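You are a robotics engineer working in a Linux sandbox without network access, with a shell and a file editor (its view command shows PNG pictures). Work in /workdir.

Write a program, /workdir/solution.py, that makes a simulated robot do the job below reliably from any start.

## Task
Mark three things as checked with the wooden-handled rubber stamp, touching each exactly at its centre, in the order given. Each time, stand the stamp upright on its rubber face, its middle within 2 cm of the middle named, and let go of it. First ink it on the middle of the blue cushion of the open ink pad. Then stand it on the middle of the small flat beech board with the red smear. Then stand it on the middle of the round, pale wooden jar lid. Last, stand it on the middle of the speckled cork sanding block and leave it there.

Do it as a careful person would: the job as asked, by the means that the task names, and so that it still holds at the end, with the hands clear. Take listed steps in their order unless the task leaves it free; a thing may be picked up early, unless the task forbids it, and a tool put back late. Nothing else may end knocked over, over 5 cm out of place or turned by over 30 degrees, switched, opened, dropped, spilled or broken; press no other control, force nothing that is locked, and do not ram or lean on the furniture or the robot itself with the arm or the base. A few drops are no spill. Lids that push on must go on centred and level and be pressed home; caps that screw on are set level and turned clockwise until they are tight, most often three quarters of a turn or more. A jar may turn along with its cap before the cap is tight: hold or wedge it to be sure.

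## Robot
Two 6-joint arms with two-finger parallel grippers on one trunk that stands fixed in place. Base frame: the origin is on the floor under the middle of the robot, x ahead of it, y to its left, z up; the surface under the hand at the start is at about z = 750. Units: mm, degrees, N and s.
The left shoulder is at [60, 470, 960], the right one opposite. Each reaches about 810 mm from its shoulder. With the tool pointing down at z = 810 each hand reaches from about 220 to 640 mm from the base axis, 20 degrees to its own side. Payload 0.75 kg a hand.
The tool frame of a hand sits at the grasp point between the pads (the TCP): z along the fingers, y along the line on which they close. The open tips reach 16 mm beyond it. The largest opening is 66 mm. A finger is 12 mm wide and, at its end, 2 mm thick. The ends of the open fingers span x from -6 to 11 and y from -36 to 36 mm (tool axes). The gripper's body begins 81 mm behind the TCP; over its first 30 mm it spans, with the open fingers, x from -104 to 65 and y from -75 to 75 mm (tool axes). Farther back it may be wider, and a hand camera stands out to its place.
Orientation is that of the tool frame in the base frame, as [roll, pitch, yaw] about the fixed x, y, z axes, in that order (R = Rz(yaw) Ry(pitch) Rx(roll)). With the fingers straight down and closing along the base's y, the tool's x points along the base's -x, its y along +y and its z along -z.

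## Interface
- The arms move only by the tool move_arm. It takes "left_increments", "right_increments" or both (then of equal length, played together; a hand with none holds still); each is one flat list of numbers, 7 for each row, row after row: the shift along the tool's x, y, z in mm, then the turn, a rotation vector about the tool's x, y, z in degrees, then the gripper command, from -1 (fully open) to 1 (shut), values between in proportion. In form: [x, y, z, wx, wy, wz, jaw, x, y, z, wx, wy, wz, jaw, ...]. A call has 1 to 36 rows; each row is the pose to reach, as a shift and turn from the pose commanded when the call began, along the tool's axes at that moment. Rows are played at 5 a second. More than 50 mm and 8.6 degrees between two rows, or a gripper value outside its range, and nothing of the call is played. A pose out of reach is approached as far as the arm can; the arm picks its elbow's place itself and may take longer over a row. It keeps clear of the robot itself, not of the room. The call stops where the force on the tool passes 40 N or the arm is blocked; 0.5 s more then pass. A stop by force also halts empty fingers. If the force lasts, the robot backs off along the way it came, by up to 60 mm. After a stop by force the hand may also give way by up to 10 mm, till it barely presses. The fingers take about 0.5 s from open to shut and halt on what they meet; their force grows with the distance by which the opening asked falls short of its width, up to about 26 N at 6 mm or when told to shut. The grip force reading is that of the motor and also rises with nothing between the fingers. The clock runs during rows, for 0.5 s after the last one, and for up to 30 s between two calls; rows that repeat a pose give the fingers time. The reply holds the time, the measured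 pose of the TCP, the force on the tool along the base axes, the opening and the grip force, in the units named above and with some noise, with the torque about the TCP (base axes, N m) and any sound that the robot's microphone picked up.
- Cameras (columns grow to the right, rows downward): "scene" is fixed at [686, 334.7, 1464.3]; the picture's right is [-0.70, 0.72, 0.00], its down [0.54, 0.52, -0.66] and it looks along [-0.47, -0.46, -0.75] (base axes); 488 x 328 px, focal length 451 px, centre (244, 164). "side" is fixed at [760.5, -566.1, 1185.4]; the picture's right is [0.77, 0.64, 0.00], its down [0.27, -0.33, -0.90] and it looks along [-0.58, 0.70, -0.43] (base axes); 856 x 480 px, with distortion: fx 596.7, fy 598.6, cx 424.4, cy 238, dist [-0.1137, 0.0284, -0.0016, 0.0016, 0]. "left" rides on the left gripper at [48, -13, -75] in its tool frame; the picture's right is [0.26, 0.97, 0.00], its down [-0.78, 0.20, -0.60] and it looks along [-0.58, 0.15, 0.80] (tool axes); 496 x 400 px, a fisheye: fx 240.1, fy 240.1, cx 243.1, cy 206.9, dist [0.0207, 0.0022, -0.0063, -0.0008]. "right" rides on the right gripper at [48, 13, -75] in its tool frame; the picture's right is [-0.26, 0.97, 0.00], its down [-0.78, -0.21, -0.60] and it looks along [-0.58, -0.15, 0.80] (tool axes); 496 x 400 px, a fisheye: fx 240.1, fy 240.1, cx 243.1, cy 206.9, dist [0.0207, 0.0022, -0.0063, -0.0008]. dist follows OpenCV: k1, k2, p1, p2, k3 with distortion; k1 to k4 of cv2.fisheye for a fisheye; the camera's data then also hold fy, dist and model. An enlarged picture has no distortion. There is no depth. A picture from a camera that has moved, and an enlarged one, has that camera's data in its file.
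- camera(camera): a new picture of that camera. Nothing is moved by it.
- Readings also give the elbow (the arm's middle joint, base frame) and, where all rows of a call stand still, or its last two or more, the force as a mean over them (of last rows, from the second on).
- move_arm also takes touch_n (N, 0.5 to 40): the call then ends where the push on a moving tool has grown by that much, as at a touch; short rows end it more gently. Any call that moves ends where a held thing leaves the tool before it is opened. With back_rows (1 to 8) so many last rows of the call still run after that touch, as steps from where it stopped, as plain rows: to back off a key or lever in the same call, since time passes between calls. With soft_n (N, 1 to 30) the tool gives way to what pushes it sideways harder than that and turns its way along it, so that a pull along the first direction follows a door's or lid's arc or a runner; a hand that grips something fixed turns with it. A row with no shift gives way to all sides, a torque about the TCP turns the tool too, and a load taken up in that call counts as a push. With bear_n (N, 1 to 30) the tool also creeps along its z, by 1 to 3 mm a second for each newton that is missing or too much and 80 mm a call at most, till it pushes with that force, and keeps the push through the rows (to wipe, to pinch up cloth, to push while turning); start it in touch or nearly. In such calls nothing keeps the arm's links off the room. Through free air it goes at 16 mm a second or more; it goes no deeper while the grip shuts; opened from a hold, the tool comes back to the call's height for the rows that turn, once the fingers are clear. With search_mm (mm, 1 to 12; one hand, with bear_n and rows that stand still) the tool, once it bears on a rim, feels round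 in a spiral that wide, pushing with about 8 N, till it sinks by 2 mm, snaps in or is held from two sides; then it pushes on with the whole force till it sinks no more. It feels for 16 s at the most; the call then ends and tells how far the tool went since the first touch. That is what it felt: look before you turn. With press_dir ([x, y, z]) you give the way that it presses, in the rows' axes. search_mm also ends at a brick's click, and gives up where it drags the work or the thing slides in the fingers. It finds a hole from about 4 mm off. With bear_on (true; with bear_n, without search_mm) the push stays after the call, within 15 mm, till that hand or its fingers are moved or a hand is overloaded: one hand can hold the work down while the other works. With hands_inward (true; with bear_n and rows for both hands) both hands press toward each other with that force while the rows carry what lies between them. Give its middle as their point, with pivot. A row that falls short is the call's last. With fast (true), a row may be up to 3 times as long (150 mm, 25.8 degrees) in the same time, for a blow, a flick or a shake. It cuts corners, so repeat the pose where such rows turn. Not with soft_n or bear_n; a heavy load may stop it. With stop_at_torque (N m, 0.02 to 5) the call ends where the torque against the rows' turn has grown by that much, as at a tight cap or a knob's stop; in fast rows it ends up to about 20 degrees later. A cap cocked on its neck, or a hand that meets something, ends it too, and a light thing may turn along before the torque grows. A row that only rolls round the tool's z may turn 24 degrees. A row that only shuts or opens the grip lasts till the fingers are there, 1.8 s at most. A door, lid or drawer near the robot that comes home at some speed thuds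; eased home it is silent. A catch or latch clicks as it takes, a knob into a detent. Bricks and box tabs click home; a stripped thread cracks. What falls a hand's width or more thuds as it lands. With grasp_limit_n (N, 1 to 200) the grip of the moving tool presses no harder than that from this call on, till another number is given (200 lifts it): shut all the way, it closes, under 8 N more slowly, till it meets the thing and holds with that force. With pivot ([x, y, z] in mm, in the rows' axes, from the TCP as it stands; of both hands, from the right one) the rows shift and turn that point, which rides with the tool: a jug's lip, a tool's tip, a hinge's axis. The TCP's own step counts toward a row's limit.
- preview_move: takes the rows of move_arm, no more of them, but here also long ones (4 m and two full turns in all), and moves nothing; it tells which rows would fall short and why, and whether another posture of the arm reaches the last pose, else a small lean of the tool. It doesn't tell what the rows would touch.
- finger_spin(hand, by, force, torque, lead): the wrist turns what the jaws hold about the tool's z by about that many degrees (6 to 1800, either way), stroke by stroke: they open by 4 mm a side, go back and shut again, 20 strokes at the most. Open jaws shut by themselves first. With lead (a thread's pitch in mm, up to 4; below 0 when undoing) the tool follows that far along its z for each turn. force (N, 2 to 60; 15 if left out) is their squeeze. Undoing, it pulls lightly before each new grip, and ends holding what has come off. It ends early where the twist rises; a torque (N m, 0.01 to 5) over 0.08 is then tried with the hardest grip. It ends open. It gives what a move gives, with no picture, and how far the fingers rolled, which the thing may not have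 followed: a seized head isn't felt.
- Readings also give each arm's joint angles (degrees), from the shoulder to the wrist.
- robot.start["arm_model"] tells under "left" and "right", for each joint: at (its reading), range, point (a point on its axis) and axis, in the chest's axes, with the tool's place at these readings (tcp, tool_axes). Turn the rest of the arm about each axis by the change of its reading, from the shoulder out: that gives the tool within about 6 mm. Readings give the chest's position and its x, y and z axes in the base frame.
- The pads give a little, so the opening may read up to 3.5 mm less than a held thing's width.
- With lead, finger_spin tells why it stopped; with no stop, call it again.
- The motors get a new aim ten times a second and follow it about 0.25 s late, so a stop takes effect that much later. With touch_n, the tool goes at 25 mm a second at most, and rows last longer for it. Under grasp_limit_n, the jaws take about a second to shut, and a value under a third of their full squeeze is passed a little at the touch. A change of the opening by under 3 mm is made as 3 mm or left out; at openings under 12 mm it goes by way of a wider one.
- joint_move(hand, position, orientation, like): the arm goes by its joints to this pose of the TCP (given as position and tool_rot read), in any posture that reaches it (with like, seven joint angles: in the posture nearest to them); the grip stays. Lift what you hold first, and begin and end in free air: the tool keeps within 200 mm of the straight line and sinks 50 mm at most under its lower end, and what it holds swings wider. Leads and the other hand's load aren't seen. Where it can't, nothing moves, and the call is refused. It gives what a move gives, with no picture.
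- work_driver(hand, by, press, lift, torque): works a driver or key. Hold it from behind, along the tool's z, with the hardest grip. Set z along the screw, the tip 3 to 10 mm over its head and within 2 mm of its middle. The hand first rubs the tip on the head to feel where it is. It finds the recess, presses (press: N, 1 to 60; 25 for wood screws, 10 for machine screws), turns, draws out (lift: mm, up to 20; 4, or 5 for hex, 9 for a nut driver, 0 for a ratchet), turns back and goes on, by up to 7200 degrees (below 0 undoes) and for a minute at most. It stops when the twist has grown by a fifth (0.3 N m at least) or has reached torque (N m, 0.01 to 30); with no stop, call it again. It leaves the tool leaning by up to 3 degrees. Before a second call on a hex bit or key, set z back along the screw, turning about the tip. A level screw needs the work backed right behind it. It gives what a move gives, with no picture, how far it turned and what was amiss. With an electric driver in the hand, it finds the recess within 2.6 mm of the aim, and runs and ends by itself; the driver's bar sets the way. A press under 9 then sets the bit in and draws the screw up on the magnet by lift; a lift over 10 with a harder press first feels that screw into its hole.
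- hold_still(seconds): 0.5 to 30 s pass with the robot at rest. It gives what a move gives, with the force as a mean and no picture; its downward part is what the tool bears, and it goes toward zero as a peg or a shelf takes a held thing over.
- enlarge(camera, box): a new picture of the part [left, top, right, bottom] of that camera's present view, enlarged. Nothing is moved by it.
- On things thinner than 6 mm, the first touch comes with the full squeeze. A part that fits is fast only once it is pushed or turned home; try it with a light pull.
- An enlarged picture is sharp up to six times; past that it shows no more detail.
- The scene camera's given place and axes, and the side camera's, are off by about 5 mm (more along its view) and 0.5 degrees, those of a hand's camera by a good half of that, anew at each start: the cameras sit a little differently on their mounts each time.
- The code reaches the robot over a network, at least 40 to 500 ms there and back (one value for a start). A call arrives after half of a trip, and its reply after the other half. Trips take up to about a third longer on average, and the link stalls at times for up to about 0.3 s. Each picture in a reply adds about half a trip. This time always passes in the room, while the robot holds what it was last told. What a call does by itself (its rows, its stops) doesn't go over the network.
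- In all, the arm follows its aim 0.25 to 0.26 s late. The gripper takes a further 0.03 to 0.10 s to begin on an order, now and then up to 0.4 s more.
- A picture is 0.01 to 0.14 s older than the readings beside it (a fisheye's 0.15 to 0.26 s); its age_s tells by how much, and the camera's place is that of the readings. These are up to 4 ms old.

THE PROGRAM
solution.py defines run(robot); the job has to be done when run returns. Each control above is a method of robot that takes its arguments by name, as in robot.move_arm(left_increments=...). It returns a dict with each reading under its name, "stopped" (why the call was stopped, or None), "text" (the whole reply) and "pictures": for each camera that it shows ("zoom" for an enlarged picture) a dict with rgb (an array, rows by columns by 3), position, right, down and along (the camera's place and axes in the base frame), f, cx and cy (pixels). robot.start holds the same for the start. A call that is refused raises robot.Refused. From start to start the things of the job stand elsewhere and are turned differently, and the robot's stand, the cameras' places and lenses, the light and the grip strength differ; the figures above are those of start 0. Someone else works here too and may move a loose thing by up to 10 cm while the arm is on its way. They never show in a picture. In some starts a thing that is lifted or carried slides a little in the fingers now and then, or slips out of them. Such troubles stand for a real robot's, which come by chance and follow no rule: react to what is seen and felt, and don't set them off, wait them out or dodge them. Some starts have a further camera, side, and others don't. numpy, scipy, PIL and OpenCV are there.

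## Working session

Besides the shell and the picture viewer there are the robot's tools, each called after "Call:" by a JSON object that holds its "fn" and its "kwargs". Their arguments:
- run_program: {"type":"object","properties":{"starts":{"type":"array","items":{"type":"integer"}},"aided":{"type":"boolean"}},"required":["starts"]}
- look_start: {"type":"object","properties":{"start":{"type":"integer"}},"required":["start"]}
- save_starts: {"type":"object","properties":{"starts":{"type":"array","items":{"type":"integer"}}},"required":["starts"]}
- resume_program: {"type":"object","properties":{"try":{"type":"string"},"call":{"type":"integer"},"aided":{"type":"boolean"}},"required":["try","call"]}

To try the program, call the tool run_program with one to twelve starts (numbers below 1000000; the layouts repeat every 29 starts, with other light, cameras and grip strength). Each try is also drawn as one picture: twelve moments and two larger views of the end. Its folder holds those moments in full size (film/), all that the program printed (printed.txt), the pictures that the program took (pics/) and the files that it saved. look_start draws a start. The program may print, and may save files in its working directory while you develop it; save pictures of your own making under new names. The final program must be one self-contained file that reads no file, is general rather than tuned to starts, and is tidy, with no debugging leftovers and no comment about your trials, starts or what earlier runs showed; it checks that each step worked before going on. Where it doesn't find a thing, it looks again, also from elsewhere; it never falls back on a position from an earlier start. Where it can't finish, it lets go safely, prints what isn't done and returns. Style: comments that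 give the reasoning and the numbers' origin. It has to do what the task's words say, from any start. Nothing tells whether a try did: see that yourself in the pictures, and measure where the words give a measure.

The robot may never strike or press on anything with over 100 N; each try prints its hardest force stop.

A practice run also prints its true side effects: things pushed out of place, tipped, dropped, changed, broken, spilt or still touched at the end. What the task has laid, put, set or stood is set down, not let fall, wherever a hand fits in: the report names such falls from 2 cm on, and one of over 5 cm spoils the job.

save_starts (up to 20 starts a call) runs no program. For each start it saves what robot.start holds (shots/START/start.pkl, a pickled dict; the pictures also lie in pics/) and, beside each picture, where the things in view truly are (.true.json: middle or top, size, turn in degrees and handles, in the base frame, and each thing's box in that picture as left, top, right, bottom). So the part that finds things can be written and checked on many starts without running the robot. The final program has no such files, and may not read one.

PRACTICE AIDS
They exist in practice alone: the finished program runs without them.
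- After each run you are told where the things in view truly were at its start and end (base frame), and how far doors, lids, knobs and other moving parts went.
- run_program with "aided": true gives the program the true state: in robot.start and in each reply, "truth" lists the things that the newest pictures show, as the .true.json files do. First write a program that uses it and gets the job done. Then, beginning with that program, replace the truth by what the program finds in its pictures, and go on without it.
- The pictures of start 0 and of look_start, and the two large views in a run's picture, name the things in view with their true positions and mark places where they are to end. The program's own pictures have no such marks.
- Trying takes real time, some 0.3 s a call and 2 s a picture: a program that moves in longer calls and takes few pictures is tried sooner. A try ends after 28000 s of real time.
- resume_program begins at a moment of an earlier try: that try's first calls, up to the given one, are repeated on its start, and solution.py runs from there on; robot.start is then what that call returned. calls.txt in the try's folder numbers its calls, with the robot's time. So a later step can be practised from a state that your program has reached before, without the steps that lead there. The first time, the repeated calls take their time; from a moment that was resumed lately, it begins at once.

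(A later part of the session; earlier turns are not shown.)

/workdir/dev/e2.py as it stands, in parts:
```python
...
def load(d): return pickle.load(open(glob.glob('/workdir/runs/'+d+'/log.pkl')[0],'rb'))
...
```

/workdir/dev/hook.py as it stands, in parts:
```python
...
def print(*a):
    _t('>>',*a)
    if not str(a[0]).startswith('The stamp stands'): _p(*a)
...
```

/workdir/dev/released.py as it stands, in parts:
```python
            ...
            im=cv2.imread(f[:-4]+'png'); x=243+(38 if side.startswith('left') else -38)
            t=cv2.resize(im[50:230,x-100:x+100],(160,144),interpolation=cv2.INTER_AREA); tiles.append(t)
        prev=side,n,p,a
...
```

View /workdir/dev/v.png

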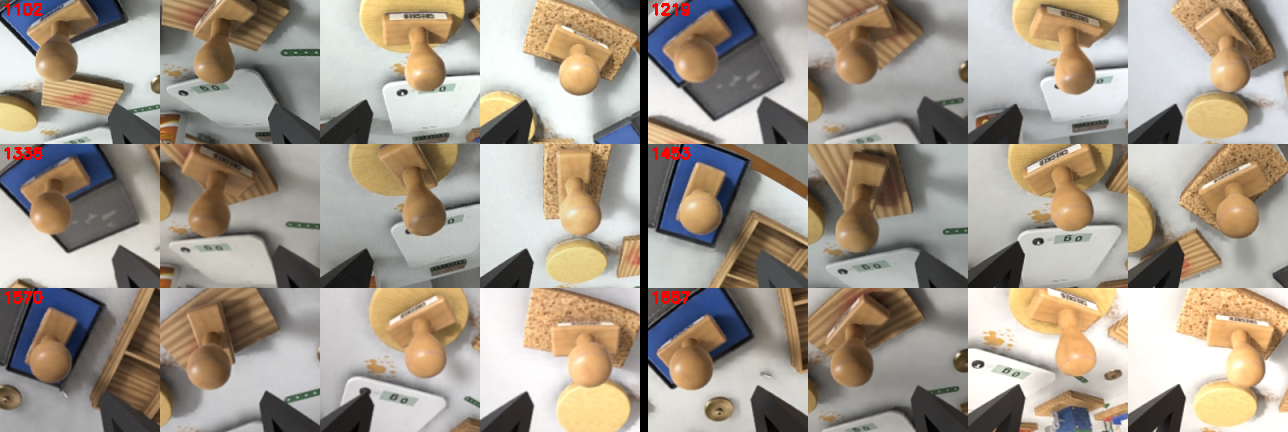

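```bash
cd /workdir && sed -i 's/im\[50:230/im[10:190/' dev/released.py && python3 -c "
import random
random.seed(5)
print([29*random.randrange(100,34000)+l for l in range(6,18)]); print([29*random.randrange(100,34000)+l for l in range(18,29)])"
```

```text
[488366, 684291, 58008, 887844, 476219, 101453, 301003, 218064, 709499, 894375, 471527, 726554]
[196696, 476779, 27831, 414808, 778614, 534087, 348952, 743063, 306237, 139633, 266654]
```

Call:
{"fn": "run_program", "kwargs": {"starts": [488366,684291,58008,887844,476219,101453,301003,218064,709499,894375,471527,726554]}}

```text
start 488366: the program ran to its end; ended at 192 s after 126 calls; force stops 0; side effects: none; picture: runs/033_start488366/film.png
truly, at the start (base frame, mm): rubber stamp middle [414.0, 48.0, 789.0], turned -90.0 degrees; ink pad top [383.0, 229.0, 764.0], turned -171.0 degrees; beech base board middle [593.0, 34.0, 756.0], turned -95.0 degrees; lid middle [530.0, -110.0, 763.0], turned -90.0 degrees; sanding block middle [397.0, -159.0, 765.0], turned 162.0 degrees; sponge middle [420.0, -350.0, 766.0]; ink pad middle [388.0, 193.0, 758.0], turned -171.0 degrees; large brass pulley middle [560.0, 190.0, 756.0], turned -82.0 degrees; long steel bolt middle [532.0, 260.0, 753.0], turned 50.0 degrees; kitchen scale tare button middle [674.0, -125.0, 769.0], slid to -0.0 (shut 0.0, open 2.0); large brass pulley middle [605.0, 130.0, 756.0], turned -104.0 degrees; cleaning cloth middle [453.0, -504.0, 751.0], its own corners [[354.0, -411.0, 751.0], [358.0, -598.0, 751.0], [546.0, -595.0, 751.0], [542.0, -408.0, 751.0]], 100% lying open; oil dish middle [640.0, -400.0, 773.0], turned -90.0 degrees; windmill sails middle [729.0, 180.0, 959.0], turned to -0.0 degrees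 (shut 0.0, open 360.0); spray bottle trigger middle [790.0, -234.0, 975.0], turned to -0.0 degrees (shut 0.0, open 20.0); wooden sorting tray middle [450.0, 430.0, 763.0], turned -90.0 degrees
truly, at the end (base frame, mm): rubber stamp middle [397.0, -157.0, 819.0], turned -12.0 degrees; ink pad top [383.0, 229.0, 764.0], turned -171.0 degrees; beech base board middle [593.0, 34.0, 756.0], turned -95.0 degrees; lid middle [530.0, -110.0, 763.0], turned -90.0 degrees; sanding block middle [397.0, -159.0, 765.0], turned 162.0 degrees; sponge middle [420.0, -350.0, 766.0]; wooden sorting tray middle [450.0, 430.0, 763.0], turned -90.0 degrees; ink pad middle [388.0, 193.0, 758.0], turned -171.0 degrees; cleaning cloth middle [453.0, -504.0, 751.0], its own corners [[354.0, -411.0, 751.0], [358.0, -598.0, 751.0], [546.0, -595.0, 751.0], [542.0, -408.0, 751.0]], 100% lying open; green five-hole strip middle [474.0, 519.0, 754.0], turned -82.0 degrees; red five-hole strip middle [502.0, 520.0, 754.0], turned -96.0 degrees; long steel bolt middle [532.0, 260.0, 753.0], turned 50.0 degrees; square brass nut middle [450.0, 598.0, 751.0], turned -65.0 degrees; pick-up magnet middle [600.0, 490.0, 764.0], turned -90.0 degrees; large brass pulley middle [560.0, 190.0, 756.0], turned -82.0 degrees; oil dish middle [640.0, -400.0, 773.0], turned -90.0 degrees
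truly, parts that move: kitchen scale tare button slides from 0 (shut) to 2 (open) mm: -0 at the start, -0 to -0 on the way, -0 at the end; windmill sails turns from 0 (shut) to 360 (open) degrees: -0 at the start, -0 to -0 on the way, -0 at the end; spray bottle trigger turns from 0 (shut) to 20 (open) degrees: -0 at the start, -0 to -0 on the way, -0 at the end; winding key turns from 0 (shut) to 360 (open) degrees: 0 at the start, 0 to 0 on the way, 0 at the end; brake lever turns from 0 (shut) to 30 (open) degrees: -0 at the start, -0 to -0 on the way, -0 at the end
The stamp stands on the blue cushion, 1 mm from its middle.
The stamp stands on the beech board, 3 mm from its middle.
The stamp stands on the jar lid, 2 mm from its middle.
The stamp stands on the cork block, 3 mm from its middle.

start 684291: the program ran to its end; ended at 190 s after 131 calls; force stops 0; side effects: none; picture: runs/033_start684291/film.png
truly, at the start (base frame, mm): rubber stamp middle [332.0, -15.0, 789.0], turned -90.0 degrees; ink pad top [321.0, 152.0, 764.0], turned 86.0 degrees; beech base board middle [425.0, 25.0, 756.0], turned -103.0 degrees; lid middle [430.0, -110.0, 763.0], turned -90.0 degrees; sanding block middle [280.0, -153.0, 765.0], turned 145.0 degrees; windmill sails middle [629.0, 180.0, 959.0], turned to -0.0 degrees (shut 0.0, open 360.0); large brass pulley middle [460.0, 190.0, 756.0], turned -82.0 degrees; ink pad middle [285.0, 155.0, 758.0], turned 86.0 degrees; large brass pulley middle [505.0, 130.0, 756.0], turned -104.0 degrees; long steel bolt middle [432.0, 260.0, 753.0], turned 50.0 degrees; green five-hole strip middle [555.0, 80.0, 750.0], turned -102.0 degrees; winding key middle [670.0, 117.0, 802.0], turned to 0.0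 degrees (shut 0.0, open 360.0); sponge middle [320.0, -350.0, 766.0]; clockwork windmill middle [670.0, 180.0, 862.0], turned -90.0 degrees; brake lever middle [670.0, 245.0, 810.0], turned to -0.0 degrees (shut 0.0, open 30.0); kitchen scale tare button middle [574.0, -125.0, 769.0], slid to -0.0 (shut 0.0, open 2.0)
truly, at the end (base frame, mm): rubber stamp middle [282.0, -149.0, 819.0], turned -48.0 degrees; ink pad top [321.0, 152.0, 764.0], turned 86.0 degrees; beech base board middle [425.0, 25.0, 756.0], turned -103.0 degrees; lid middle [430.0, -110.0, 763.0], turned -90.0 degrees; sanding block middle [280.0, -153.0, 765.0], turned 145.0 degrees; sponge middle [320.0, -350.0, 766.0]; wooden sorting tray middle [350.0, 430.0, 763.0], turned -90.0 degrees; cleaning cloth middle [353.0, -504.0, 751.0], its own corners [[254.0, -410.0, 751.0], [258.0, -598.0, 751.0], [446.0, -595.0, 751.0], [442.0, -408.0, 751.0]], 100% lying open; pick-up magnet middle [500.0, 490.0, 764.0], turned -90.0 degrees; oil dish middle [540.0, -400.0, 773.0], turned -90.0 degrees; large brass pulley middle [460.0, 190.0, 756.0], turned -82.0 degrees; ink pad middle [285.0, 155.0, 758.0], turned 86.0 degrees; glass storage jar middle [581.0, -536.0, 807.0], turned 50.0 degrees; windmill sails middle [629.0, 180.0, 959.0], turned to -0.0 degrees (shut 0.0, open 360.0); hoist lead screw middle [678.0, 450.0, 880.0], turned to -0.0 degrees (shut 0.0, open 360.0); hoist drive shaft middle [697.0, 450.0, 935.0], turned to -0.0 degrees (shut 0.0, open 360.0)
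truly, parts that move: windmill sails turns from 0 (shut) to 360 (open) degrees: -0 at the start, -0 to -0 on the way, -0 at the end; winding key turns from 0 (shut) to 360 (open) degrees: 0 at the start, 0 to 0 on the way, 0 at the end; brake lever turns from 0 (shut) to 30 (open) degrees: -0 at the start, -0 to -0 on the way, -0 at the end; kitchen scale tare button slides from 0 (shut) to 2 (open) mm: -0 at the start, -0 to -0 on the way, -0 at the end; spray bottle trigger turns from 0 (shut) to 20 (open) degrees: -0 at the start, -0 to -0 on the way, -0 at the end; hoist lead screw turns from 0 (shut) to 360 (open) degrees: -0 at the start, -0 to -0 on the way, -0 at the end; hoist drive shaft turns from 0 (shut) to 360 (open) degrees: -0 at the start, -0 to -0 on the way, -0 at the end
The stamp stands on the blue cushion, 7 mm from its middle.
The stamp stands on the beech board, 1 mm from its middle.
The stamp stands on the jar lid, 1 mm from its middle.
The stamp stands on the cork block, 2 mm from its middle.

start 58008: the program ran to its end; ended at 172 s after 125 calls; force stops 0; side effects: none; picture: runs/033_start58008/film.png
truly, at the start (base frame, mm): rubber stamp middle [359.0, -115.0, 789.0], turned -90.0 degrees; ink pad top [360.0, 111.0, 764.0], turned -43.0 degrees; beech base board middle [474.0, -14.0, 756.0], turned -177.0 degrees; lid middle [480.0, -160.0, 763.0], turned -90.0 degrees; sanding block middle [328.0, -229.0, 765.0], turned -118.0 degrees; ink pad middle [384.0, 138.0, 758.0], turned -43.0 degrees; sponge middle [370.0, -400.0, 766.0]; large brass pulley middle [510.0, 140.0, 756.0], turned -82.0 degrees; long steel bolt middle [482.0, 210.0, 753.0], turned 50.0 degrees; large brass pulley middle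 [555.0, 80.0, 756.0], turned -104.0 degrees; kitchen scale tare button middle [624.0, -175.0, 769.0], slid to -0.0 (shut 0.0, open 2.0); windmill sails middle [679.0, 130.0, 959.0], turned to -0.0 degrees (shut 0.0, open 360.0); green five-hole strip middle [605.0, 30.0, 750.0], turned -102.0 degrees; spray bottle trigger middle [740.0, -283.0, 975.0], turned to -0.0 degrees (shut 0.0, open 20.0); wooden sorting tray middle [400.0, 380.0, 763.0], turned -90.0 degrees; oil dish middle [590.0, -450.0, 773.0], turned -90.0 degrees
truly, at the end (base frame, mm): rubber stamp middle [333.0, -225.0, 819.0], turned -116.0 degrees; ink pad top [360.0, 111.0, 764.0], turned -43.0 degrees; beech base board middle [474.0, -14.0, 756.0], turned -177.0 degrees; lid middle [480.0, -160.0, 763.0], turned -90.0 degrees; sanding block middle [328.0, -229.0, 765.0], turned -118.0 degrees; sponge middle [370.0, -400.0, 766.0]; long steel bolt middle [338.0, 405.0, 757.0], turned -70.0 degrees; wooden sorting tray middle [400.0, 380.0, 763.0], turned -90.0 degrees; green five-hole strip middle [424.0, 469.0, 754.0], turned -82.0 degrees; red five-hole strip middle [452.0, 470.0, 754.0], turned -96.0 degrees; cleaning cloth middle [403.0, -554.0, 751.0], its own corners [[304.0, -461.0, 751.0], [308.0, -648.0, 751.0], [496.0, -645.0, 751.0], [492.0, -458.0, 751.0]], 100% lying open; pick-up magnet middle [550.0, 440.0, 764.0], turned -90.0 degrees; long steel bolt middle [482.0, 210.0, 753.0], turned 50.0 degrees; oil dish middle [590.0, -450.0, 773.0], turned -90.0 degrees; ink pad middle [384.0, 138.0, 758.0], turned -43.0 degrees; large brass pulley middle [510.0, 140.0, 756.0], turned -82.0 degrees
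truly, parts that move: kitchen scale tare button slides from 0 (shut) to 2 (open) mm: -0 at the start, -0 to -0 on the way, -0 at the end; windmill sails turns from 0 (shut) to 360 (open) degrees: -0 at the start, -0 to -0 on the way, -0 at the end; spray bottle trigger turns from 0 (shut) to 20 (open) degrees: -0 at the start, -0 to -0 on the way, -0 at the end; brake lever turns from 0 (shut) to 30 (open) degrees: -0 at the start, -0 to -0 on the way, -0 at the end; winding key turns from 0 (shut) to 360 (open) degrees: 0 at the start, 0 to 0 on the way, 0 at the end
The stamp stands on the blue cushion, 3 mm from its middle.
The stamp stands on the beech board, 6 mm from its middle.
The stamp stands on the jar lid, 5 mm from its middle.
The stamp stands on the cork block, 5 mm from its middle.

start 887844: the program ran to its end; ended at 134 s after 114 calls; force stops 0; side effects: none; picture: runs/033_start887844/film.png
truly, at the start (base frame, mm): rubber stamp middle [321.0, 13.0, 789.0], turned -90.0 degrees; ink pad top [373.0, 209.0, 764.0], turned 116.0 degrees; beech base board middle [437.0, 40.0, 756.0], turned -92.0 degrees; lid middle [480.0, -110.0, 763.0], turned -90.0 degrees; sanding block middle [358.0, -116.0, 765.0], turned 70.0 degrees; ink pad middle [341.0, 193.0, 758.0], turned 116.0 degrees; sponge middle [370.0, -350.0, 766.0]; long steel bolt middle [482.0, 260.0, 753.0], turned 50.0 degrees; large brass pulley middle [510.0, 190.0, 756.0], turned -82.0 degrees; kitchen scale tare button middle [624.0, -125.0, 769.0], slid to -0.0 (shut 0.0, open 2.0); windmill sails middle [679.0, 180.0, 959.0], turned to -0.0 degrees (shut 0.0, open 360.0); large brass pulley middle [555.0, 130.0, 756.0], turned -104.0 degrees; wooden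 sorting tray middle [400.0, 430.0, 763.0], turned -90.0 degrees; green five-hole strip middle [605.0, 80.0, 750.0], turned -102.0 degrees; spray bottle trigger middle [740.0, -233.0, 975.0], turned to -0.0 degrees (shut 0.0, open 20.0); oil dish middle [590.0, -400.0, 773.0], turned -90.0 degrees
truly, at the end (base frame, mm): rubber stamp middle [361.0, -117.0, 819.0], turned -109.0 degrees; ink pad top [373.0, 209.0, 764.0], turned 116.0 degrees; beech base board middle [437.0, 40.0, 756.0], turned -92.0 degrees; lid middle [480.0, -110.0, 763.0], turned -90.0 degrees; sanding block middle [358.0, -116.0, 765.0], turned 70.0 degrees; sponge middle [370.0, -350.0, 766.0]; wooden sorting tray middle [400.0, 430.0, 763.0], turned -90.0 degrees; cleaning cloth middle [403.0, -504.0, 751.0], its own corners [[304.0, -410.0, 751.0], [308.0, -598.0, 751.0], [496.0, -595.0, 751.0], [492.0, -407.0, 751.0]], 100% lying open; ink pad middle [341.0, 193.0, 758.0], turned 116.0 degrees; long steel bolt middle [482.0, 260.0, 753.0], turned 50.0 degrees; pick-up magnet middle [550.0, 490.0, 764.0], turned -90.0 degrees; oil dish middle [590.0, -400.0, 773.0], turned -90.0 degrees; large brass pulley middle [510.0, 190.0, 756.0], turned -82.0 degrees; windmill sails middle [679.0, 180.0, 959.0], turned to -0.0 degrees (shut 0.0, open 360.0); glass storage jar middle [640.0, -555.0, 807.0], turned -57.0 degrees; large brass pulley middle [555.0, 130.0, 756.0], turned -104.0 degrees
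truly, parts that move: kitchen scale tare button slides from 0 (shut) to 2 (open) mm: -0 at the start, -0 to -0 on the way, -0 at the end; windmill sails turns from 0 (shut) to 360 (open) degrees: -0 at the start, -0 to -0 on the way, -0 at the end; spray bottle trigger turns from 0 (shut) to 20 (open) degrees: -0 at the start, -0 to -0 on the way, -0 at the end; winding key turns from 0 (shut) to 360 (open) degrees: 0 at the start, 0 to 0 on the way, 0 at the end
The stamp stands on the blue cushion, 2 mm from its middle.
The stamp stands on the beech board, 8 mm from its middle.
The stamp stands on the jar lid, 5 mm from its middle.
The stamp stands on the cork block, 1 mm from its middle.

start 476219: the program ran to its end; ended at 158 s after 113 calls; force stops 0; side effects: none; picture: runs/033_start476219/film.png
truly, at the start (base frame, mm): rubber stamp middle [373.0, 61.0, 789.0], turned -90.0 degrees; ink pad top [397.0, 233.0, 764.0], turned 79.0 degrees; beech base board middle [544.0, 80.0, 756.0], turned -98.0 degrees; lid middle [480.0, -60.0, 763.0], turned -90.0 degrees; sanding block middle [362.0, -73.0, 765.0], turned -94.0 degrees; ink pad middle [361.0, 240.0, 758.0], turned 79.0 degrees; sponge middle [370.0, -300.0, 766.0]; long steel bolt middle [482.0, 310.0, 753.0], turned 50.0 degrees; large brass pulley middle [510.0, 240.0, 756.0], turned -82.0 degrees; windmill sails middle [679.0, 230.0, 959.0], turned to -0.0 degrees (shut 0.0, open 360.0); large brass pulley middle [555.0, 180.0, 756.0], turned -104.0 degrees; wooden sorting tray middle [400.0, 480.0, 763.0], turned -90.0 degrees; kitchen scale tare button middle [624.0, -75.0, 769.0], slid to -0.0 (shut 0.0, open 2.0); green five-hole strip middle [605.0, 130.0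, 750.0], turned -102.0 degrees; oil dish middle [590.0, -350.0, 773.0], turned -90.0 degrees; spray bottle trigger middle [740.0, -183.0, 975.0], turned to -0.0 degrees (shut 0.0, open 20.0)
truly, at the end (base frame, mm): rubber stamp middle [362.0, -73.0, 819.0], turned -88.0 degrees; ink pad top [397.0, 233.0, 764.0], turned 79.0 degrees; beech base board middle [544.0, 80.0, 756.0], turned -98.0 degrees; lid middle [481.0, -61.0, 763.0], turned -90.0 degrees; sanding block middle [362.0, -73.0, 765.0], turned -94.0 degrees; sponge middle [370.0, -300.0, 766.0]; cleaning cloth middle [403.0, -454.0, 751.0], its own corners [[304.0, -361.0, 751.0], [308.0, -548.0, 751.0], [496.0, -545.0, 751.0], [492.0, -358.0, 751.0]], 100% lying open; wooden sorting tray middle [400.0, 480.0, 763.0], turned -90.0 degrees; ink pad middle [361.0, 240.0, 758.0], turned 79.0 degrees; long steel bolt middle [482.0, 310.0, 753.0], turned 50.0 degrees; green five-hole strip middle [424.0, 569.0, 754.0], turned -82.0 degrees; large brass pulley middle [510.0, 240.0, 756.0], turned -82.0 degrees; red five-hole strip middle [452.0, 570.0, 754.0], turned -96.0 degrees; glass storage jar middle [598.0, -478.0, 807.0], turned 24.0 degrees; oil dish middle [590.0, -350.0, 773.0], turned -90.0 degrees; pick-up magnet middle [550.0, 540.0, 764.0], turned -90.0 degrees
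truly, parts that move: windmill sails turns from 0 (shut) to 360 (open) degrees: -0 at the start, -0 to -0 on the way, -0 at the end; kitchen scale tare button slides from 0 (shut) to 2 (open) mm: -0 at the start, -0 to -0 on the way, -0 at the end; spray bottle trigger turns from 0 (shut) to 20 (open) degrees: -0 at the start, -0 to -0 on the way, -0 at the end; winding key turns from 0 (shut) to 360 (open) degrees: 0 at the start, 0 to 0 on the way, 0 at the end; brake lever turns from 0 (shut) to 30 (open) degrees: -0 at the start, -0 to -0 on the way, -0 at the end
The stamp stands on the blue cushion, 2 mm from its middle.
The stamp stands on the beech board, 2 mm from its middle.
The stamp stands on the jar lid, 5 mm from its middle.
The stamp stands on the cork block, 0 mm from its middle.

start 101453: the program ran to its end; ended at 174 s after 121 calls; force stops 0; side effects: none; picture: runs/033_start101453/film.png
truly, at the start (base frame, mm): rubber stamp middle [378.0, -20.0, 789.0], turned -90.0 degrees; ink pad top [387.0, 70.0, 764.0], turned 2.0 degrees; beech base board middle [525.0, -15.0, 756.0], turned 178.0 degrees; lid middle [480.0, -160.0, 763.0], turned -90.0 degrees; sanding block middle [327.0, -130.0, 765.0], turned 32.0 degrees; ink pad middle [385.0, 106.0, 758.0], turned 2.0 degrees; long steel bolt middle [482.0, 210.0, 753.0], turned 50.0 degrees; large brass pulley middle [510.0, 140.0, 756.0], turned -82.0 degrees; large brass pulley middle [555.0, 80.0, 756.0], turned -104.0 degrees; windmill sails middle [679.0, 130.0, 959.0], turned to -0.0 degrees (shut 0.0, open 360.0); sponge middle [370.0, -400.0, 766.0]; wooden sorting tray middle [400.0, 380.0, 763.0], turned -90.0 degrees; long steel bolt middle [338.0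, 405.0, 757.0], turned -70.0 degrees; green five-hole strip middle [605.0, 30.0, 750.0], turned -102.0 degrees; kitchen scale tare button middle [624.0, -175.0, 769.0], slid to -0.0 (shut 0.0, open 2.0); green five-hole strip middle [424.0, 469.0, 754.0], turned -82.0 degrees
truly, at the end (base frame, mm): rubber stamp middle [327.0, -128.0, 819.0], turned -131.0 degrees; ink pad top [387.0, 70.0, 764.0], turned 2.0 degrees; beech base board middle [525.0, -15.0, 756.0], turned 178.0 degrees; lid middle [480.0, -160.0, 763.0], turned -90.0 degrees; sanding block middle [327.0, -130.0, 765.0], turned 32.0 degrees; sponge middle [370.0, -400.0, 766.0]; long steel bolt middle [338.0, 405.0, 757.0], turned -70.0 degrees; wooden sorting tray middle [400.0, 380.0, 763.0], turned -90.0 degrees; green five-hole strip middle [424.0, 469.0, 754.0], turned -82.0 degrees; red five-hole strip middle [452.0, 470.0, 754.0], turned -96.0 degrees; cleaning cloth middle [403.0, -554.0, 751.0], its own corners [[304.0, -461.0, 751.0], [308.0, -648.0, 751.0], [496.0, -645.0, 751.0], [492.0, -458.0, 751.0]], 100% lying open; pick-up magnet middle [550.0, 440.0, 764.0], turned -90.0 degrees; long steel bolt middle [482.0, 210.0, 753.0], turned 50.0 degrees; green triangular bracket middle [455.0, 568.0, 756.0], turned -55.0 degrees; oil dish middle [590.0, -450.0, 773.0], turned -90.0 degrees; ink pad middle [385.0, 106.0, 758.0], turned 2.0 degrees
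truly, parts that move: windmill sails turns from 0 (shut) to 360 (open) degrees: -0 at the start, -0 to -0 on the way, -0 at the end; kitchen scale tare button slides from 0 (shut) to 2 (open) mm: -0 at the start, -0 to -0 on the way, -0 at the end; winding key turns from 0 (shut) to 360 (open) degrees: 0 at the start, 0 to 0 on the way, 0 at the end; spray bottle trigger turns from 0 (shut) to 20 (open) degrees: -0 at the start, -0 to -0 on the way, -0 at the end
The stamp stands on the blue cushion, 5 mm from its middle.
The stamp stands on the beech board, 4 mm from its middle.
The stamp stands on the jar lid, 2 mm from its middle.
The stamp stands on the cork block, 4 mm from its middle.

start 301003: the program ran to its end; ended at 141 s after 127 calls; force stops 0; side effects: none; picture: runs/033_start301003/film.png
truly, at the start (base frame, mm): rubber stamp middle [301.0, 98.0, 789.0], turned -90.0 degrees; ink pad top [341.0, 212.0, 764.0], turned 97.0 degrees; beech base board middle [456.0, 37.0, 756.0], turned -165.0 degrees; lid middle [430.0, -110.0, 763.0], turned -90.0 degrees; sanding block middle [296.0, -169.0, 765.0], turned 86.0 degrees; windmill sails middle [629.0, 180.0, 959.0], turned to -0.0 degrees (shut 0.0, open 360.0); ink pad middle [305.0, 208.0, 758.0], turned 97.0 degrees; large brass pulley middle [460.0, 190.0, 756.0], turned -82.0 degrees; long steel bolt middle [432.0, 260.0, 753.0], turned 50.0 degrees; large brass pulley middle [505.0, 130.0, 756.0], turned -104.0 degrees; kitchen scale tare button middle [574.0, -125.0, 769.0], slid to -0.0 (shut 0.0, open 2.0); sponge middle [320.0, -350.0, 766.0]; green five-hole strip middle [555.0, 80.0, 750.0], turned -102.0 degrees; wooden sorting tray middle [350.0,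 430.0, 763.0], turned -90.0 degrees; brake lever middle [670.0, 245.0, 810.0], turned to -0.0 degrees (shut 0.0, open 30.0); spray bottle trigger middle [690.0, -233.0, 975.0], turned to -0.0 degrees (shut 0.0, open 20.0)
truly, at the end (base frame, mm): rubber stamp middle [299.0, -171.0, 819.0], turned -99.0 degrees; ink pad top [341.0, 212.0, 764.0], turned 97.0 degrees; beech base board middle [456.0, 37.0, 756.0], turned -165.0 degrees; lid middle [430.0, -110.0, 763.0], turned -90.0 degrees; sanding block middle [296.0, -169.0, 765.0], turned 86.0 degrees; sponge middle [320.0, -350.0, 766.0]; wooden sorting tray middle [350.0, 430.0, 763.0], turned -90.0 degrees; cleaning cloth middle [353.0, -504.0, 751.0], its own corners [[254.0, -410.0, 751.0], [258.0, -598.0, 751.0], [446.0, -595.0, 751.0], [442.0, -408.0, 751.0]], 100% lying open; long steel bolt middle [432.0, 260.0, 753.0], turned 50.0 degrees; ink pad middle [305.0, 208.0, 758.0], turned 97.0 degrees; oil dish middle [540.0, -400.0, 773.0], turned -90.0 degrees; large brass pulley middle [460.0, 190.0, 756.0], turned -82.0 degrees; windmill sails middle [629.0, 180.0, 959.0], turned to -0.0 degrees (shut 0.0, open 360.0); spray bottle trigger middle [690.0, -233.0, 975.0], turned to -0.0 degrees (shut 0.0, open 20.0); large brass pulley middle [505.0, 130.0, 756.0], turned -104.0 degrees; green pulley middle [635.0, 318.0, 755.0], turned -90.0 degrees
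truly, parts that move: windmill sails turns from 0 (shut) to 360 (open) degrees: -0 at the start, -0 to -0 on the way, -0 at the end; kitchen scale tare button slides from 0 (shut) to 2 (open) mm: -0 at the start, -0 to -0 on the way, -0 at the end; brake lever turns from 0 (shut) to 30 (open) degrees: -0 at the start, -0 to -0 on the way, -0 at the end; spray bottle trigger turns from 0 (shut) to 20 (open) degrees: -0 at the start, -0 to -0 on the way, -0 at the end; winding key turns from 0 (shut) to 360 (open) degrees: 0 at the start, 0 to 0 on the way, 0 at the end; hoist lead screw turns from 0 (shut) to 360 (open) degrees: -0 at the start, -0 to -0 on the way, -0 at the end; hoist drive shaft turns from 0 (shut) to 360 (open) degrees: -0 at the start, -0 to -0 on the way, -0 at the end
The stamp stands on the blue cushion, 1 mm from its middle.
The stamp stands on the beech board, 2 mm from its middle.
The stamp stands on the jar lid, 2 mm from its middle.
The carry to the cork block was broken off: the stamp won't line up with the cork block.
The stamp stands on the cork block, 3 mm from its middle.

start 218064: the program ran to its end; ended at 140 s after 117 calls; force stops 0; side effects: none; picture: runs/033_start218064/film.png
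truly, at the start (base frame, mm): rubber stamp middle [347.0, -36.0, 789.0], turned -90.0 degrees; ink pad top [455.0, 178.0, 764.0], turned 68.0 degrees; beech base board middle [482.0, 41.0, 756.0], turned -161.0 degrees; lid middle [530.0, -110.0, 763.0], turned -90.0 degrees; sanding block middle [376.0, -202.0, 765.0], turned 79.0 degrees; ink pad middle [421.0, 192.0, 758.0], turned 68.0 degrees; large brass pulley middle [560.0, 190.0, 756.0], turned -82.0 degrees; long steel bolt middle [532.0, 260.0, 753.0], turned 50.0 degrees; sponge middle [420.0, -350.0, 766.0]; large brass pulley middle [605.0, 130.0, 756.0], turned -104.0 degrees; green five-hole strip middle [655.0, 80.0, 750.0], turned -102.0 degrees; windmill sails middle [729.0, 180.0, 959.0], turned to -0.0 degrees (shut 0.0, open 360.0); wooden sorting tray middle [450.0, 430.0, 763.0], turned -90.0 degrees; kitchen scale tare button middle [674.0, -125.0, 769.0], slid to -0.0 (shut 0.0, open 2.0)
truly, at the end (base frame, mm): rubber stamp middle [376.0, -205.0, 819.0], turned -122.0 degrees; ink pad top [455.0, 178.0, 764.0], turned 68.0 degrees; beech base board middle [482.0, 41.0, 756.0], turned -161.0 degrees; lid middle [530.0, -110.0, 763.0], turned -90.0 degrees; sanding block middle [376.0, -202.0, 765.0], turned 79.0 degrees; sponge middle [420.0, -350.0, 766.0]; wooden sorting tray middle [450.0, 430.0, 763.0], turned -90.0 degrees; cleaning cloth middle [453.0, -504.0, 751.0], its own corners [[354.0, -410.0, 751.0], [358.0, -598.0, 751.0], [546.0, -595.0, 751.0], [542.0, -407.0, 751.0]], 100% lying open; ink pad middle [421.0, 192.0, 758.0], turned 68.0 degrees; long steel bolt middle [532.0, 260.0, 753.0], turned 50.0 degrees; pick-up magnet middle [600.0, 490.0, 764.0], turned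 -90.0 degrees; oil dish middle [640.0, -400.0, 773.0], turned -90.0 degrees; large brass pulley middle [560.0, 190.0, 756.0], turned -82.0 degrees; windmill sails middle [729.0, 180.0, 959.0], turned to -0.0 degrees (shut 0.0, open 360.0); large brass pulley middle [605.0, 130.0, 756.0], turned -104.0 degrees; red seven-hole strip middle [635.0, 605.0, 750.0], turned -32.0 degrees
truly, parts that move: windmill sails turns from 0 (shut) to 360 (open) degrees: -0 at the start, -0 to -0 on the way, -0 at the end; kitchen scale tare button slides from 0 (shut) to 2 (open) mm: -0 at the start, -0 to -0 on the way, -0 at the end; winding key turns from 0 (shut) to 360 (open) degrees: 0 at the start, 0 to 0 on the way, 0 at the end; brake lever turns from 0 (shut) to 30 (open) degrees: -0 at the start, -0 to -0 on the way, -0 at the end; spray bottle trigger turns from 0 (shut) to 20 (open) degrees: -0 at the start, -0 to -0 on the way, -0 at the end
The stamp stands on the blue cushion, 3 mm from its middle.
The stamp stands on the beech board, 1 mm from its middle.
The stamp stands on the jar lid, 2 mm from its middle.
The stamp stands on the cork block, 2 mm from its middle.

start 709499: the program ran to its end; ended at 139 s after 121 calls; force stops 0; side effects: none; picture: runs/033_start709499/film.png
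truly, at the start (base frame, mm): rubber stamp middle [321.0, 0.0, 789.0], turned -90.0 degrees; ink pad top [404.0, 116.0, 764.0], turned 91.0 degrees; beech base board middle [444.0, -10.0, 756.0], turned 14.0 degrees; lid middle [480.0, -160.0, 763.0], turned -90.0 degrees; sanding block middle [333.0, -164.0, 765.0], turned 99.0 degrees; ink pad middle [368.0, 116.0, 758.0], turned 91.0 degrees; long steel bolt middle [482.0, 210.0, 753.0], turned 50.0 degrees; large brass pulley middle [510.0, 140.0, 756.0], turned -82.0 degrees; sponge middle [370.0, -400.0, 766.0]; large brass pulley middle [555.0, 80.0, 756.0], turned -104.0 degrees; windmill sails middle [679.0, 130.0, 959.0], turned to -0.0 degrees (shut 0.0, open 360.0); wooden sorting tray middle [400.0, 380.0, 763.0], turned -90.0 degrees; kitchen scale tare button middle [624.0, -175.0, 769.0], slid to -0.0 (shut 0.0, open 2.0); green five-hole strip middle [605.0, 30.0, 750.0], turned -102.0 degrees; long steel bolt middle [338.0, 405.0, 757.0], turned -70.0 degrees; spray bottle trigger middle [740.0, -283.0, 975.0], turned to -0.0 degrees (shut 0.0, open 20.0)
truly, at the end (base frame, mm): rubber stamp middle [333.0, -167.0, 819.0], turned -94.0 degrees; ink pad top [404.0, 116.0, 764.0], turned 91.0 degrees; beech base board middle [444.0, -10.0, 756.0], turned 15.0 degrees; lid middle [480.0, -160.0, 763.0], turned -90.0 degrees; sanding block middle [333.0, -164.0, 765.0], turned 99.0 degrees; sponge middle [370.0, -400.0, 766.0]; wooden sorting tray middle [400.0, 380.0, 763.0], turned -90.0 degrees; green five-hole strip middle [424.0, 469.0, 754.0], turned -82.0 degrees; red five-hole strip middle [452.0, 470.0, 754.0], turned -96.0 degrees; cleaning cloth middle [403.0, -554.0, 751.0], its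 own corners [[304.0, -460.0, 751.0], [308.0, -648.0, 751.0], [496.0, -645.0, 751.0], [492.0, -457.0, 751.0]], 100% lying open; pick-up magnet middle [550.0, 440.0, 764.0], turned -90.0 degrees; long steel bolt middle [482.0, 210.0, 753.0], turned 50.0 degrees; oil dish middle [590.0, -450.0, 773.0], turned -90.0 degrees; ink pad middle [368.0, 116.0, 758.0], turned 91.0 degrees; large brass pulley middle [510.0, 140.0, 756.0], turned -82.0 degrees; red seven-hole strip middle [585.0, 555.0, 750.0], turned -32.0 degrees
truly, parts that move: windmill sails turns from 0 (shut) to 360 (open) degrees: -0 at the start, -0 to -0 on the way, -0 at the end; kitchen scale tare button slides from 0 (shut) to 2 (open) mm: -0 at the start, -0 to -0 on the way, -0 at the end; spray bottle trigger turns from 0 (shut) to 20 (open) degrees: -0 at the start, -0 to -0 on the way, -0 at the end; winding key turns from 0 (shut) to 360 (open) degrees: 0 at the start, 0 to 0 on the way, 0 at the end; brake lever turns from 0 (shut) to 30 (open) degrees: -0 at the start, -0 to -0 on the way, -0 at the end; hoist lead screw turns from 0 (shut) to 360 (open) degrees: -0 at the start, -0 to -0 on the way, -0 at the end
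The stamp stands on the blue cushion, 2 mm from its middle.
The stamp stands on the beech board, 3 mm from its middle.
The stamp stands on the jar lid, 1 mm from its middle.
The stamp stands on the cork block, 5 mm from its middle.

start 894375: the program ran to its end; ended at 135 s after 114 calls; force stops 0; side effects: none; picture: runs/033_start894375/film.png
truly, at the start (base frame, mm): rubber stamp middle [381.0, -30.0, 789.0], turned -90.0 degrees; ink pad top [399.0, 189.0, 764.0], turned -91.0 degrees; beech base board middle [486.0, 46.0, 756.0], turned -26.0 degrees; lid middle [530.0, -110.0, 763.0], turned -90.0 degrees; sanding block middle [388.0, -162.0, 765.0], turned -75.0 degrees; ink pad middle [435.0, 189.0, 758.0], turned -91.0 degrees; sponge middle [420.0, -350.0, 766.0]; large brass pulley middle [560.0, 190.0, 756.0], turned -82.0 degrees; long steel bolt middle [532.0, 260.0, 753.0], turned 50.0 degrees; large brass pulley middle [605.0, 130.0, 756.0], turned -104.0 degrees; windmill sails middle [729.0, 180.0, 959.0], turned to -0.0 degrees (shut 0.0, open 360.0); green five-hole strip middle [655.0, 80.0, 750.0], turned -102.0 degrees; wooden sorting tray middle [450.0, 430.0, 763.0], turned -90.0 degrees; long steel bolt middle [388.0, 455.0, 757.0], turned -70.0 degrees; kitchen scale tare button middle [674.0, -125.0, 769.0], slid to -0.0 (shut 0.0, open 2.0); cleaning cloth middle [453.0, -504.0, 751.0], its own corners [[354.0, -411.0, 751.0], [358.0, -598.0, 751.0], [546.0, -595.0, 751.0], [542.0, -408.0, 751.0]], 100% lying open
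truly, at the end (base frame, mm): rubber stamp middle [390.0, -162.0, 819.0], turned -88.0 degrees; ink pad top [399.0, 189.0, 764.0], turned -91.0 degrees; beech base board middle [486.0, 46.0, 756.0], turned -26.0 degrees; lid middle [530.0, -110.0, 763.0], turned -90.0 degrees; sanding block middle [388.0, -162.0, 765.0], turned -75.0 degrees; sponge middle [420.0, -350.0, 766.0]; wooden sorting tray middle [450.0, 430.0, 763.0], turned -90.0 degrees; cleaning cloth middle [453.0, -504.0, 751.0], its own corners [[354.0, -411.0, 751.0], [358.0, -598.0, 751.0], [546.0, -595.0, 751.0], [542.0, -408.0, 751.0]], 100% lying open; green five-hole strip middle [474.0, 519.0, 754.0], turned -82.0 degrees; ink pad middle [435.0, 189.0, 758.0], turned -91.0 degrees; red five-hole strip middle [502.0, 520.0, 754.0], turned -96.0 degrees; long steel bolt middle [532.0, 260.0, 753.0], turned 50.0 degrees; pick-up magnet middle [600.0, 490.0, 764.0], turned -90.0 degrees; oil dish middle [640.0, -400.0, 773.0], turned -90.0 degrees; large brass pulley middle [560.0, 190.0, 756.0], turned -82.0 degrees; green triangular bracket middle [505.0, 618.0, 756.0], turned -55.0 degrees
truly, parts that move: windmill sails turns from 0 (shut) to 360 (open) degrees: -0 at the start, -0 to -0 on the way, -0 at the end; kitchen scale tare button slides from 0 (shut) to 2 (open) mm: -0 at the start, -0 to -0 on the way, -0 at the end; winding key turns from 0 (shut) to 360 (open) degrees: 0 at the start, 0 to 0 on the way, 0 at the end; spray bottle trigger turns from 0 (shut) to 20 (open) degrees: -0 at the start, -0 to -0 on the way, -0 at the end
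The stamp stands on the blue cushion, 6 mm from its middle.
The stamp stands on the beech board, 10 mm from its middle.
The stamp stands on the jar lid, 0 mm from its middle.
The stamp stands on the cork block, 1 mm from its middle.

start 471527: the program ran to its end; ended at 152 s after 135 calls; force stops 0; side effects: none; picture: runs/033_start471527/film.png
truly, at the start (base frame, mm): rubber stamp middle [391.0, -33.0, 789.0], turned -90.0 degrees; ink pad top [457.0, 131.0, 764.0], turned 131.0 degrees; beech base board middle [536.0, -44.0, 756.0], turned 16.0 degrees; lid middle [530.0, -160.0, 763.0], turned -90.0 degrees; sanding block middle [379.0, -150.0, 765.0], turned -72.0 degrees; ink pad middle [430.0, 107.0, 758.0], turned 131.0 degrees; sponge middle [420.0, -400.0, 766.0]; large brass pulley middle [560.0, 140.0, 756.0], turned -82.0 degrees; large brass pulley middle [605.0, 80.0, 756.0], turned -104.0 degrees
truly, at the end (base frame, mm): rubber stamp middle [380.0, -147.0, 819.0], turned -76.0 degrees; ink pad top [457.0, 131.0, 764.0], turned 131.0 degrees; beech base board middle [536.0, -44.0, 756.0], turned 16.0 degrees; lid middle [530.0, -160.0, 763.0], turned -90.0 degrees; sanding block middle [379.0, -150.0, 765.0], turned -72.0 degrees; sponge middle [420.0, -400.0, 766.0]; wooden sorting tray middle [450.0, 380.0, 763.0], turned -90.0 degrees; cleaning cloth middle [453.0, -554.0, 751.0], its own corners [[354.0, -461.0, 751.0], [358.0, -648.0, 751.0], [546.0, -645.0, 751.0], [542.0, -458.0, 751.0]], 100% lying open; green triangular bracket middle [505.0, 568.0, 756.0], turned -55.0 degrees; pick-up magnet middle [600.0, 440.0, 764.0], turned -90.0 degrees; ink pad middle [430.0, 107.0, 758.0], turned 131.0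 degrees; oil dish middle [640.0, -450.0, 773.0], turned -90.0 degrees; large brass pulley middle [560.0, 140.0, 756.0], turned -82.0 degrees; cardboard divider middle [344.0, 746.0, 792.0], turned 156.0 degrees; red seven-hole strip middle [635.0, 555.0, 750.0], turned -32.0 degrees
truly, parts that move: windmill sails turns from 0 (shut) to 360 (open) degrees: -0 at the start, -0 to -0 on the way, -0 at the end; kitchen scale tare button slides from 0 (shut) to 2 (open) mm: -0 at the start, -0 to -0 on the way, -0 at the end; winding key turns from 0 (shut) to 360 (open) degrees: 0 at the start, 0 to 0 on the way, 0 at the end; brake lever turns from 0 (shut) to 30 (open) degrees: -0 at the start, -0 to -0 on the way, -0 at the end; spray bottle trigger turns from 0 (shut) to 20 (open) degrees: -0 at the start, -0 to -0 on the way, -0 at the end
The stamp stands on the blue cushion, 3 mm from its middle.
The stamp stands on the beech board, 2 mm from its middle.
The stamp stands on the jar lid, 3 mm from its middle.
The stamp stands on the cork block, 5 mm from its middle.

start 726554: the program ran to its end; ended at 134 s after 115 calls; force stops 0; side effects: none; picture: runs/033_start726554/film.png
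truly, at the start (base frame, mm): rubber stamp middle [292.0, 104.0, 789.0], turned -90.0 degrees; ink pad top [373.0, 240.0, 764.0], turned 77.0 degrees; beech base board middle [513.0, 77.0, 756.0], turned -34.0 degrees; lid middle [480.0, -60.0, 763.0], turned -90.0 degrees; sanding block middle [332.0, -148.0, 765.0], turned 41.0 degrees; long steel bolt middle [482.0, 310.0, 753.0], turned 50.0 degrees; large brass pulley middle [510.0, 240.0, 756.0], turned -82.0 degrees; ink pad middle [338.0, 248.0, 758.0], turned 77.0 degrees; windmill sails middle [679.0, 230.0, 959.0], turned to -0.0 degrees (shut 0.0, open 360.0); large brass pulley middle [555.0, 180.0, 756.0], turned -104.0 degrees; green five-hole strip middle [605.0, 130.0, 750.0], turned -102.0 degrees; wooden sorting tray middle [400.0, 480.0, 763.0], turned -90.0 degrees; sponge middle [370.0, -300.0, 766.0]; brake lever middle [720.0, 295.0, 810.0], turned to -0.0 degrees (shut 0.0, open 30.0); clockwork windmill middle [720.0, 230.0, 862.0], turned -90.0 degrees; long steel bolt middle [338.0, 505.0, 757.0], turned -70.0 degrees
truly, at the end (base frame, mm): rubber stamp middle [336.0, -146.0, 819.0], turned -113.0 degrees; ink pad top [373.0, 240.0, 764.0], turned 77.0 degrees; beech base board middle [513.0, 77.0, 756.0], turned -34.0 degrees; lid middle [480.0, -60.0, 763.0], turned -90.0 degrees; sanding block middle [332.0, -148.0, 765.0], turned 41.0 degrees; sponge middle [370.0, -300.0, 766.0]; cleaning cloth middle [403.0, -454.0, 751.0], its own corners [[304.0, -361.0, 751.0], [308.0, -548.0, 751.0], [496.0, -545.0, 751.0], [492.0, -358.0, 751.0]], 100% lying open; wooden sorting tray middle [400.0, 480.0, 763.0], turned -90.0 degrees; ink pad middle [338.0, 248.0, 758.0], turned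 77.0 degrees; green five-hole strip middle [424.0, 569.0, 754.0], turned -82.0 degrees; large brass pulley middle [510.0, 240.0, 756.0], turned -82.0 degrees; oil dish middle [590.0, -350.0, 773.0], turned -90.0 degrees; pick-up magnet middle [550.0, 540.0, 764.0], turned -90.0 degrees; windmill sails middle [679.0, 230.0, 959.0], turned to -0.0 degrees (shut 0.0, open 360.0); glass storage jar middle [630.0, -508.0, 807.0], turned 149.0 degrees; large brass pulley middle [555.0, 180.0, 756.0], turned -104.0 degrees
truly, parts that move: windmill sails turns from 0 (shut) to 360 (open) degrees: -0 at the start, -0 to -0 on the way, -0 at the end; brake lever turns from 0 (shut) to 30 (open) degrees: -0 at the start, -0 to -0 on the way, -0 at the end; winding key turns from 0 (shut) to 360 (open) degrees: 0 at the start, 0 to 0 on the way, 0 at the end; kitchen scale tare button slides from 0 (shut) to 2 (open) mm: -0 at the start, -0 to -0 on the way, -0 at the end; spray bottle trigger turns from 0 (shut) to 20 (open) degrees: -0 at the start, -0 to -0 on the way, -0 at the end
The stamp stands on the blue cushion, 4 mm from its middle.
The stamp stands on the beech board, 11 mm from its middle.
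The stamp stands on the jar lid, 6 mm from its middle.
The stamp stands on the cork block, 2 mm from its middle.
```

```bash
cd /workdir && python3 dev/released.py 033 | awk '{print $2}' | xargs
```

```text
4 4 4 4 4 4 4 4 4 4 4 4
```

View /workdir/dev/v.png

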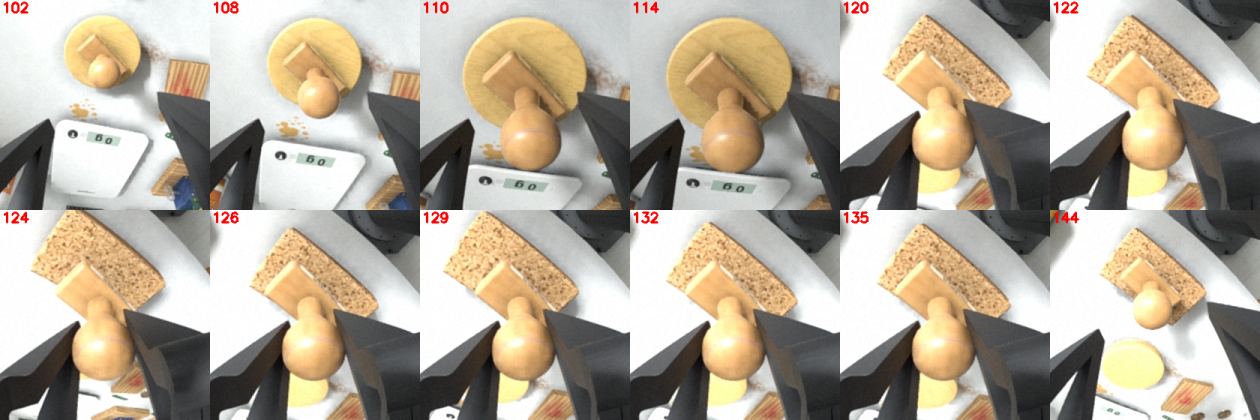

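```bash
cd /workdir && cmp solution.py dev/main.py && python3 - <<'EOF'
import glob,json,os,numpy as np,cv2
np.set_printoptions(precision=1,suppress=True)
fs=sorted(glob.glob('runs/033_start301003/pics/*_right.json')+glob.glob('runs/033_start301003/pics/*_left.json'))[-12:]
ts=[]
for f in fs:
    j=json.load(open(f)); print(os.path.basename(f),np.array(j['position']),np.round(j['along'],2).tolist())
    im=cv2.imread(f[:-4]+'png')[20:300,100:380].copy(); cv2.putText(im,os.path.basename(f)[:3],(2,16),0,0.6,(0,0,255),2); ts.append(cv2.resize(im,(210,210),interpolation=cv2.INTER_AREA))
cv2.imwrite('dev/v.png',np.vstack([np.hstack(ts[:6]),np.hstack(ts[6:])]))
EOF
```

```text
102_right.json [ 379.8 -136.  1002.2] [0.62, 0.22, -0.75]
108_right.json [ 378.9 -138.2  951.2] [0.62, 0.22, -0.75]
110_right.json [ 380.2 -135.1  899.9] [0.63, 0.23, -0.75]
114_right.json [ 380.1 -130.6  898.2] [0.62, 0.22, -0.75]
120_right.json [ 255.4 -221.   921.2] [0.5, 0.44, -0.75]
122_right.json [ 254.1 -216.5  916.3] [0.49, 0.44, -0.75]
124_right.json [ 246.8 -227.3  910.5] [0.57, 0.55, -0.6]
126_right.json [ 255.  -214.9  923.8] [0.48, 0.42, -0.77]
129_right.json [ 260.8 -194.9  923.3] [0.48, 0.42, -0.77]
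132_right.json [ 258.  -210.9  923.3] [0.48, 0.42, -0.77]
135_right.json [ 258.2 -212.7  919.2] [0.48, 0.42, -0.77]
144_right.json [ 254.6 -215.3  964.4] [0.47, 0.42, -0.77]
```

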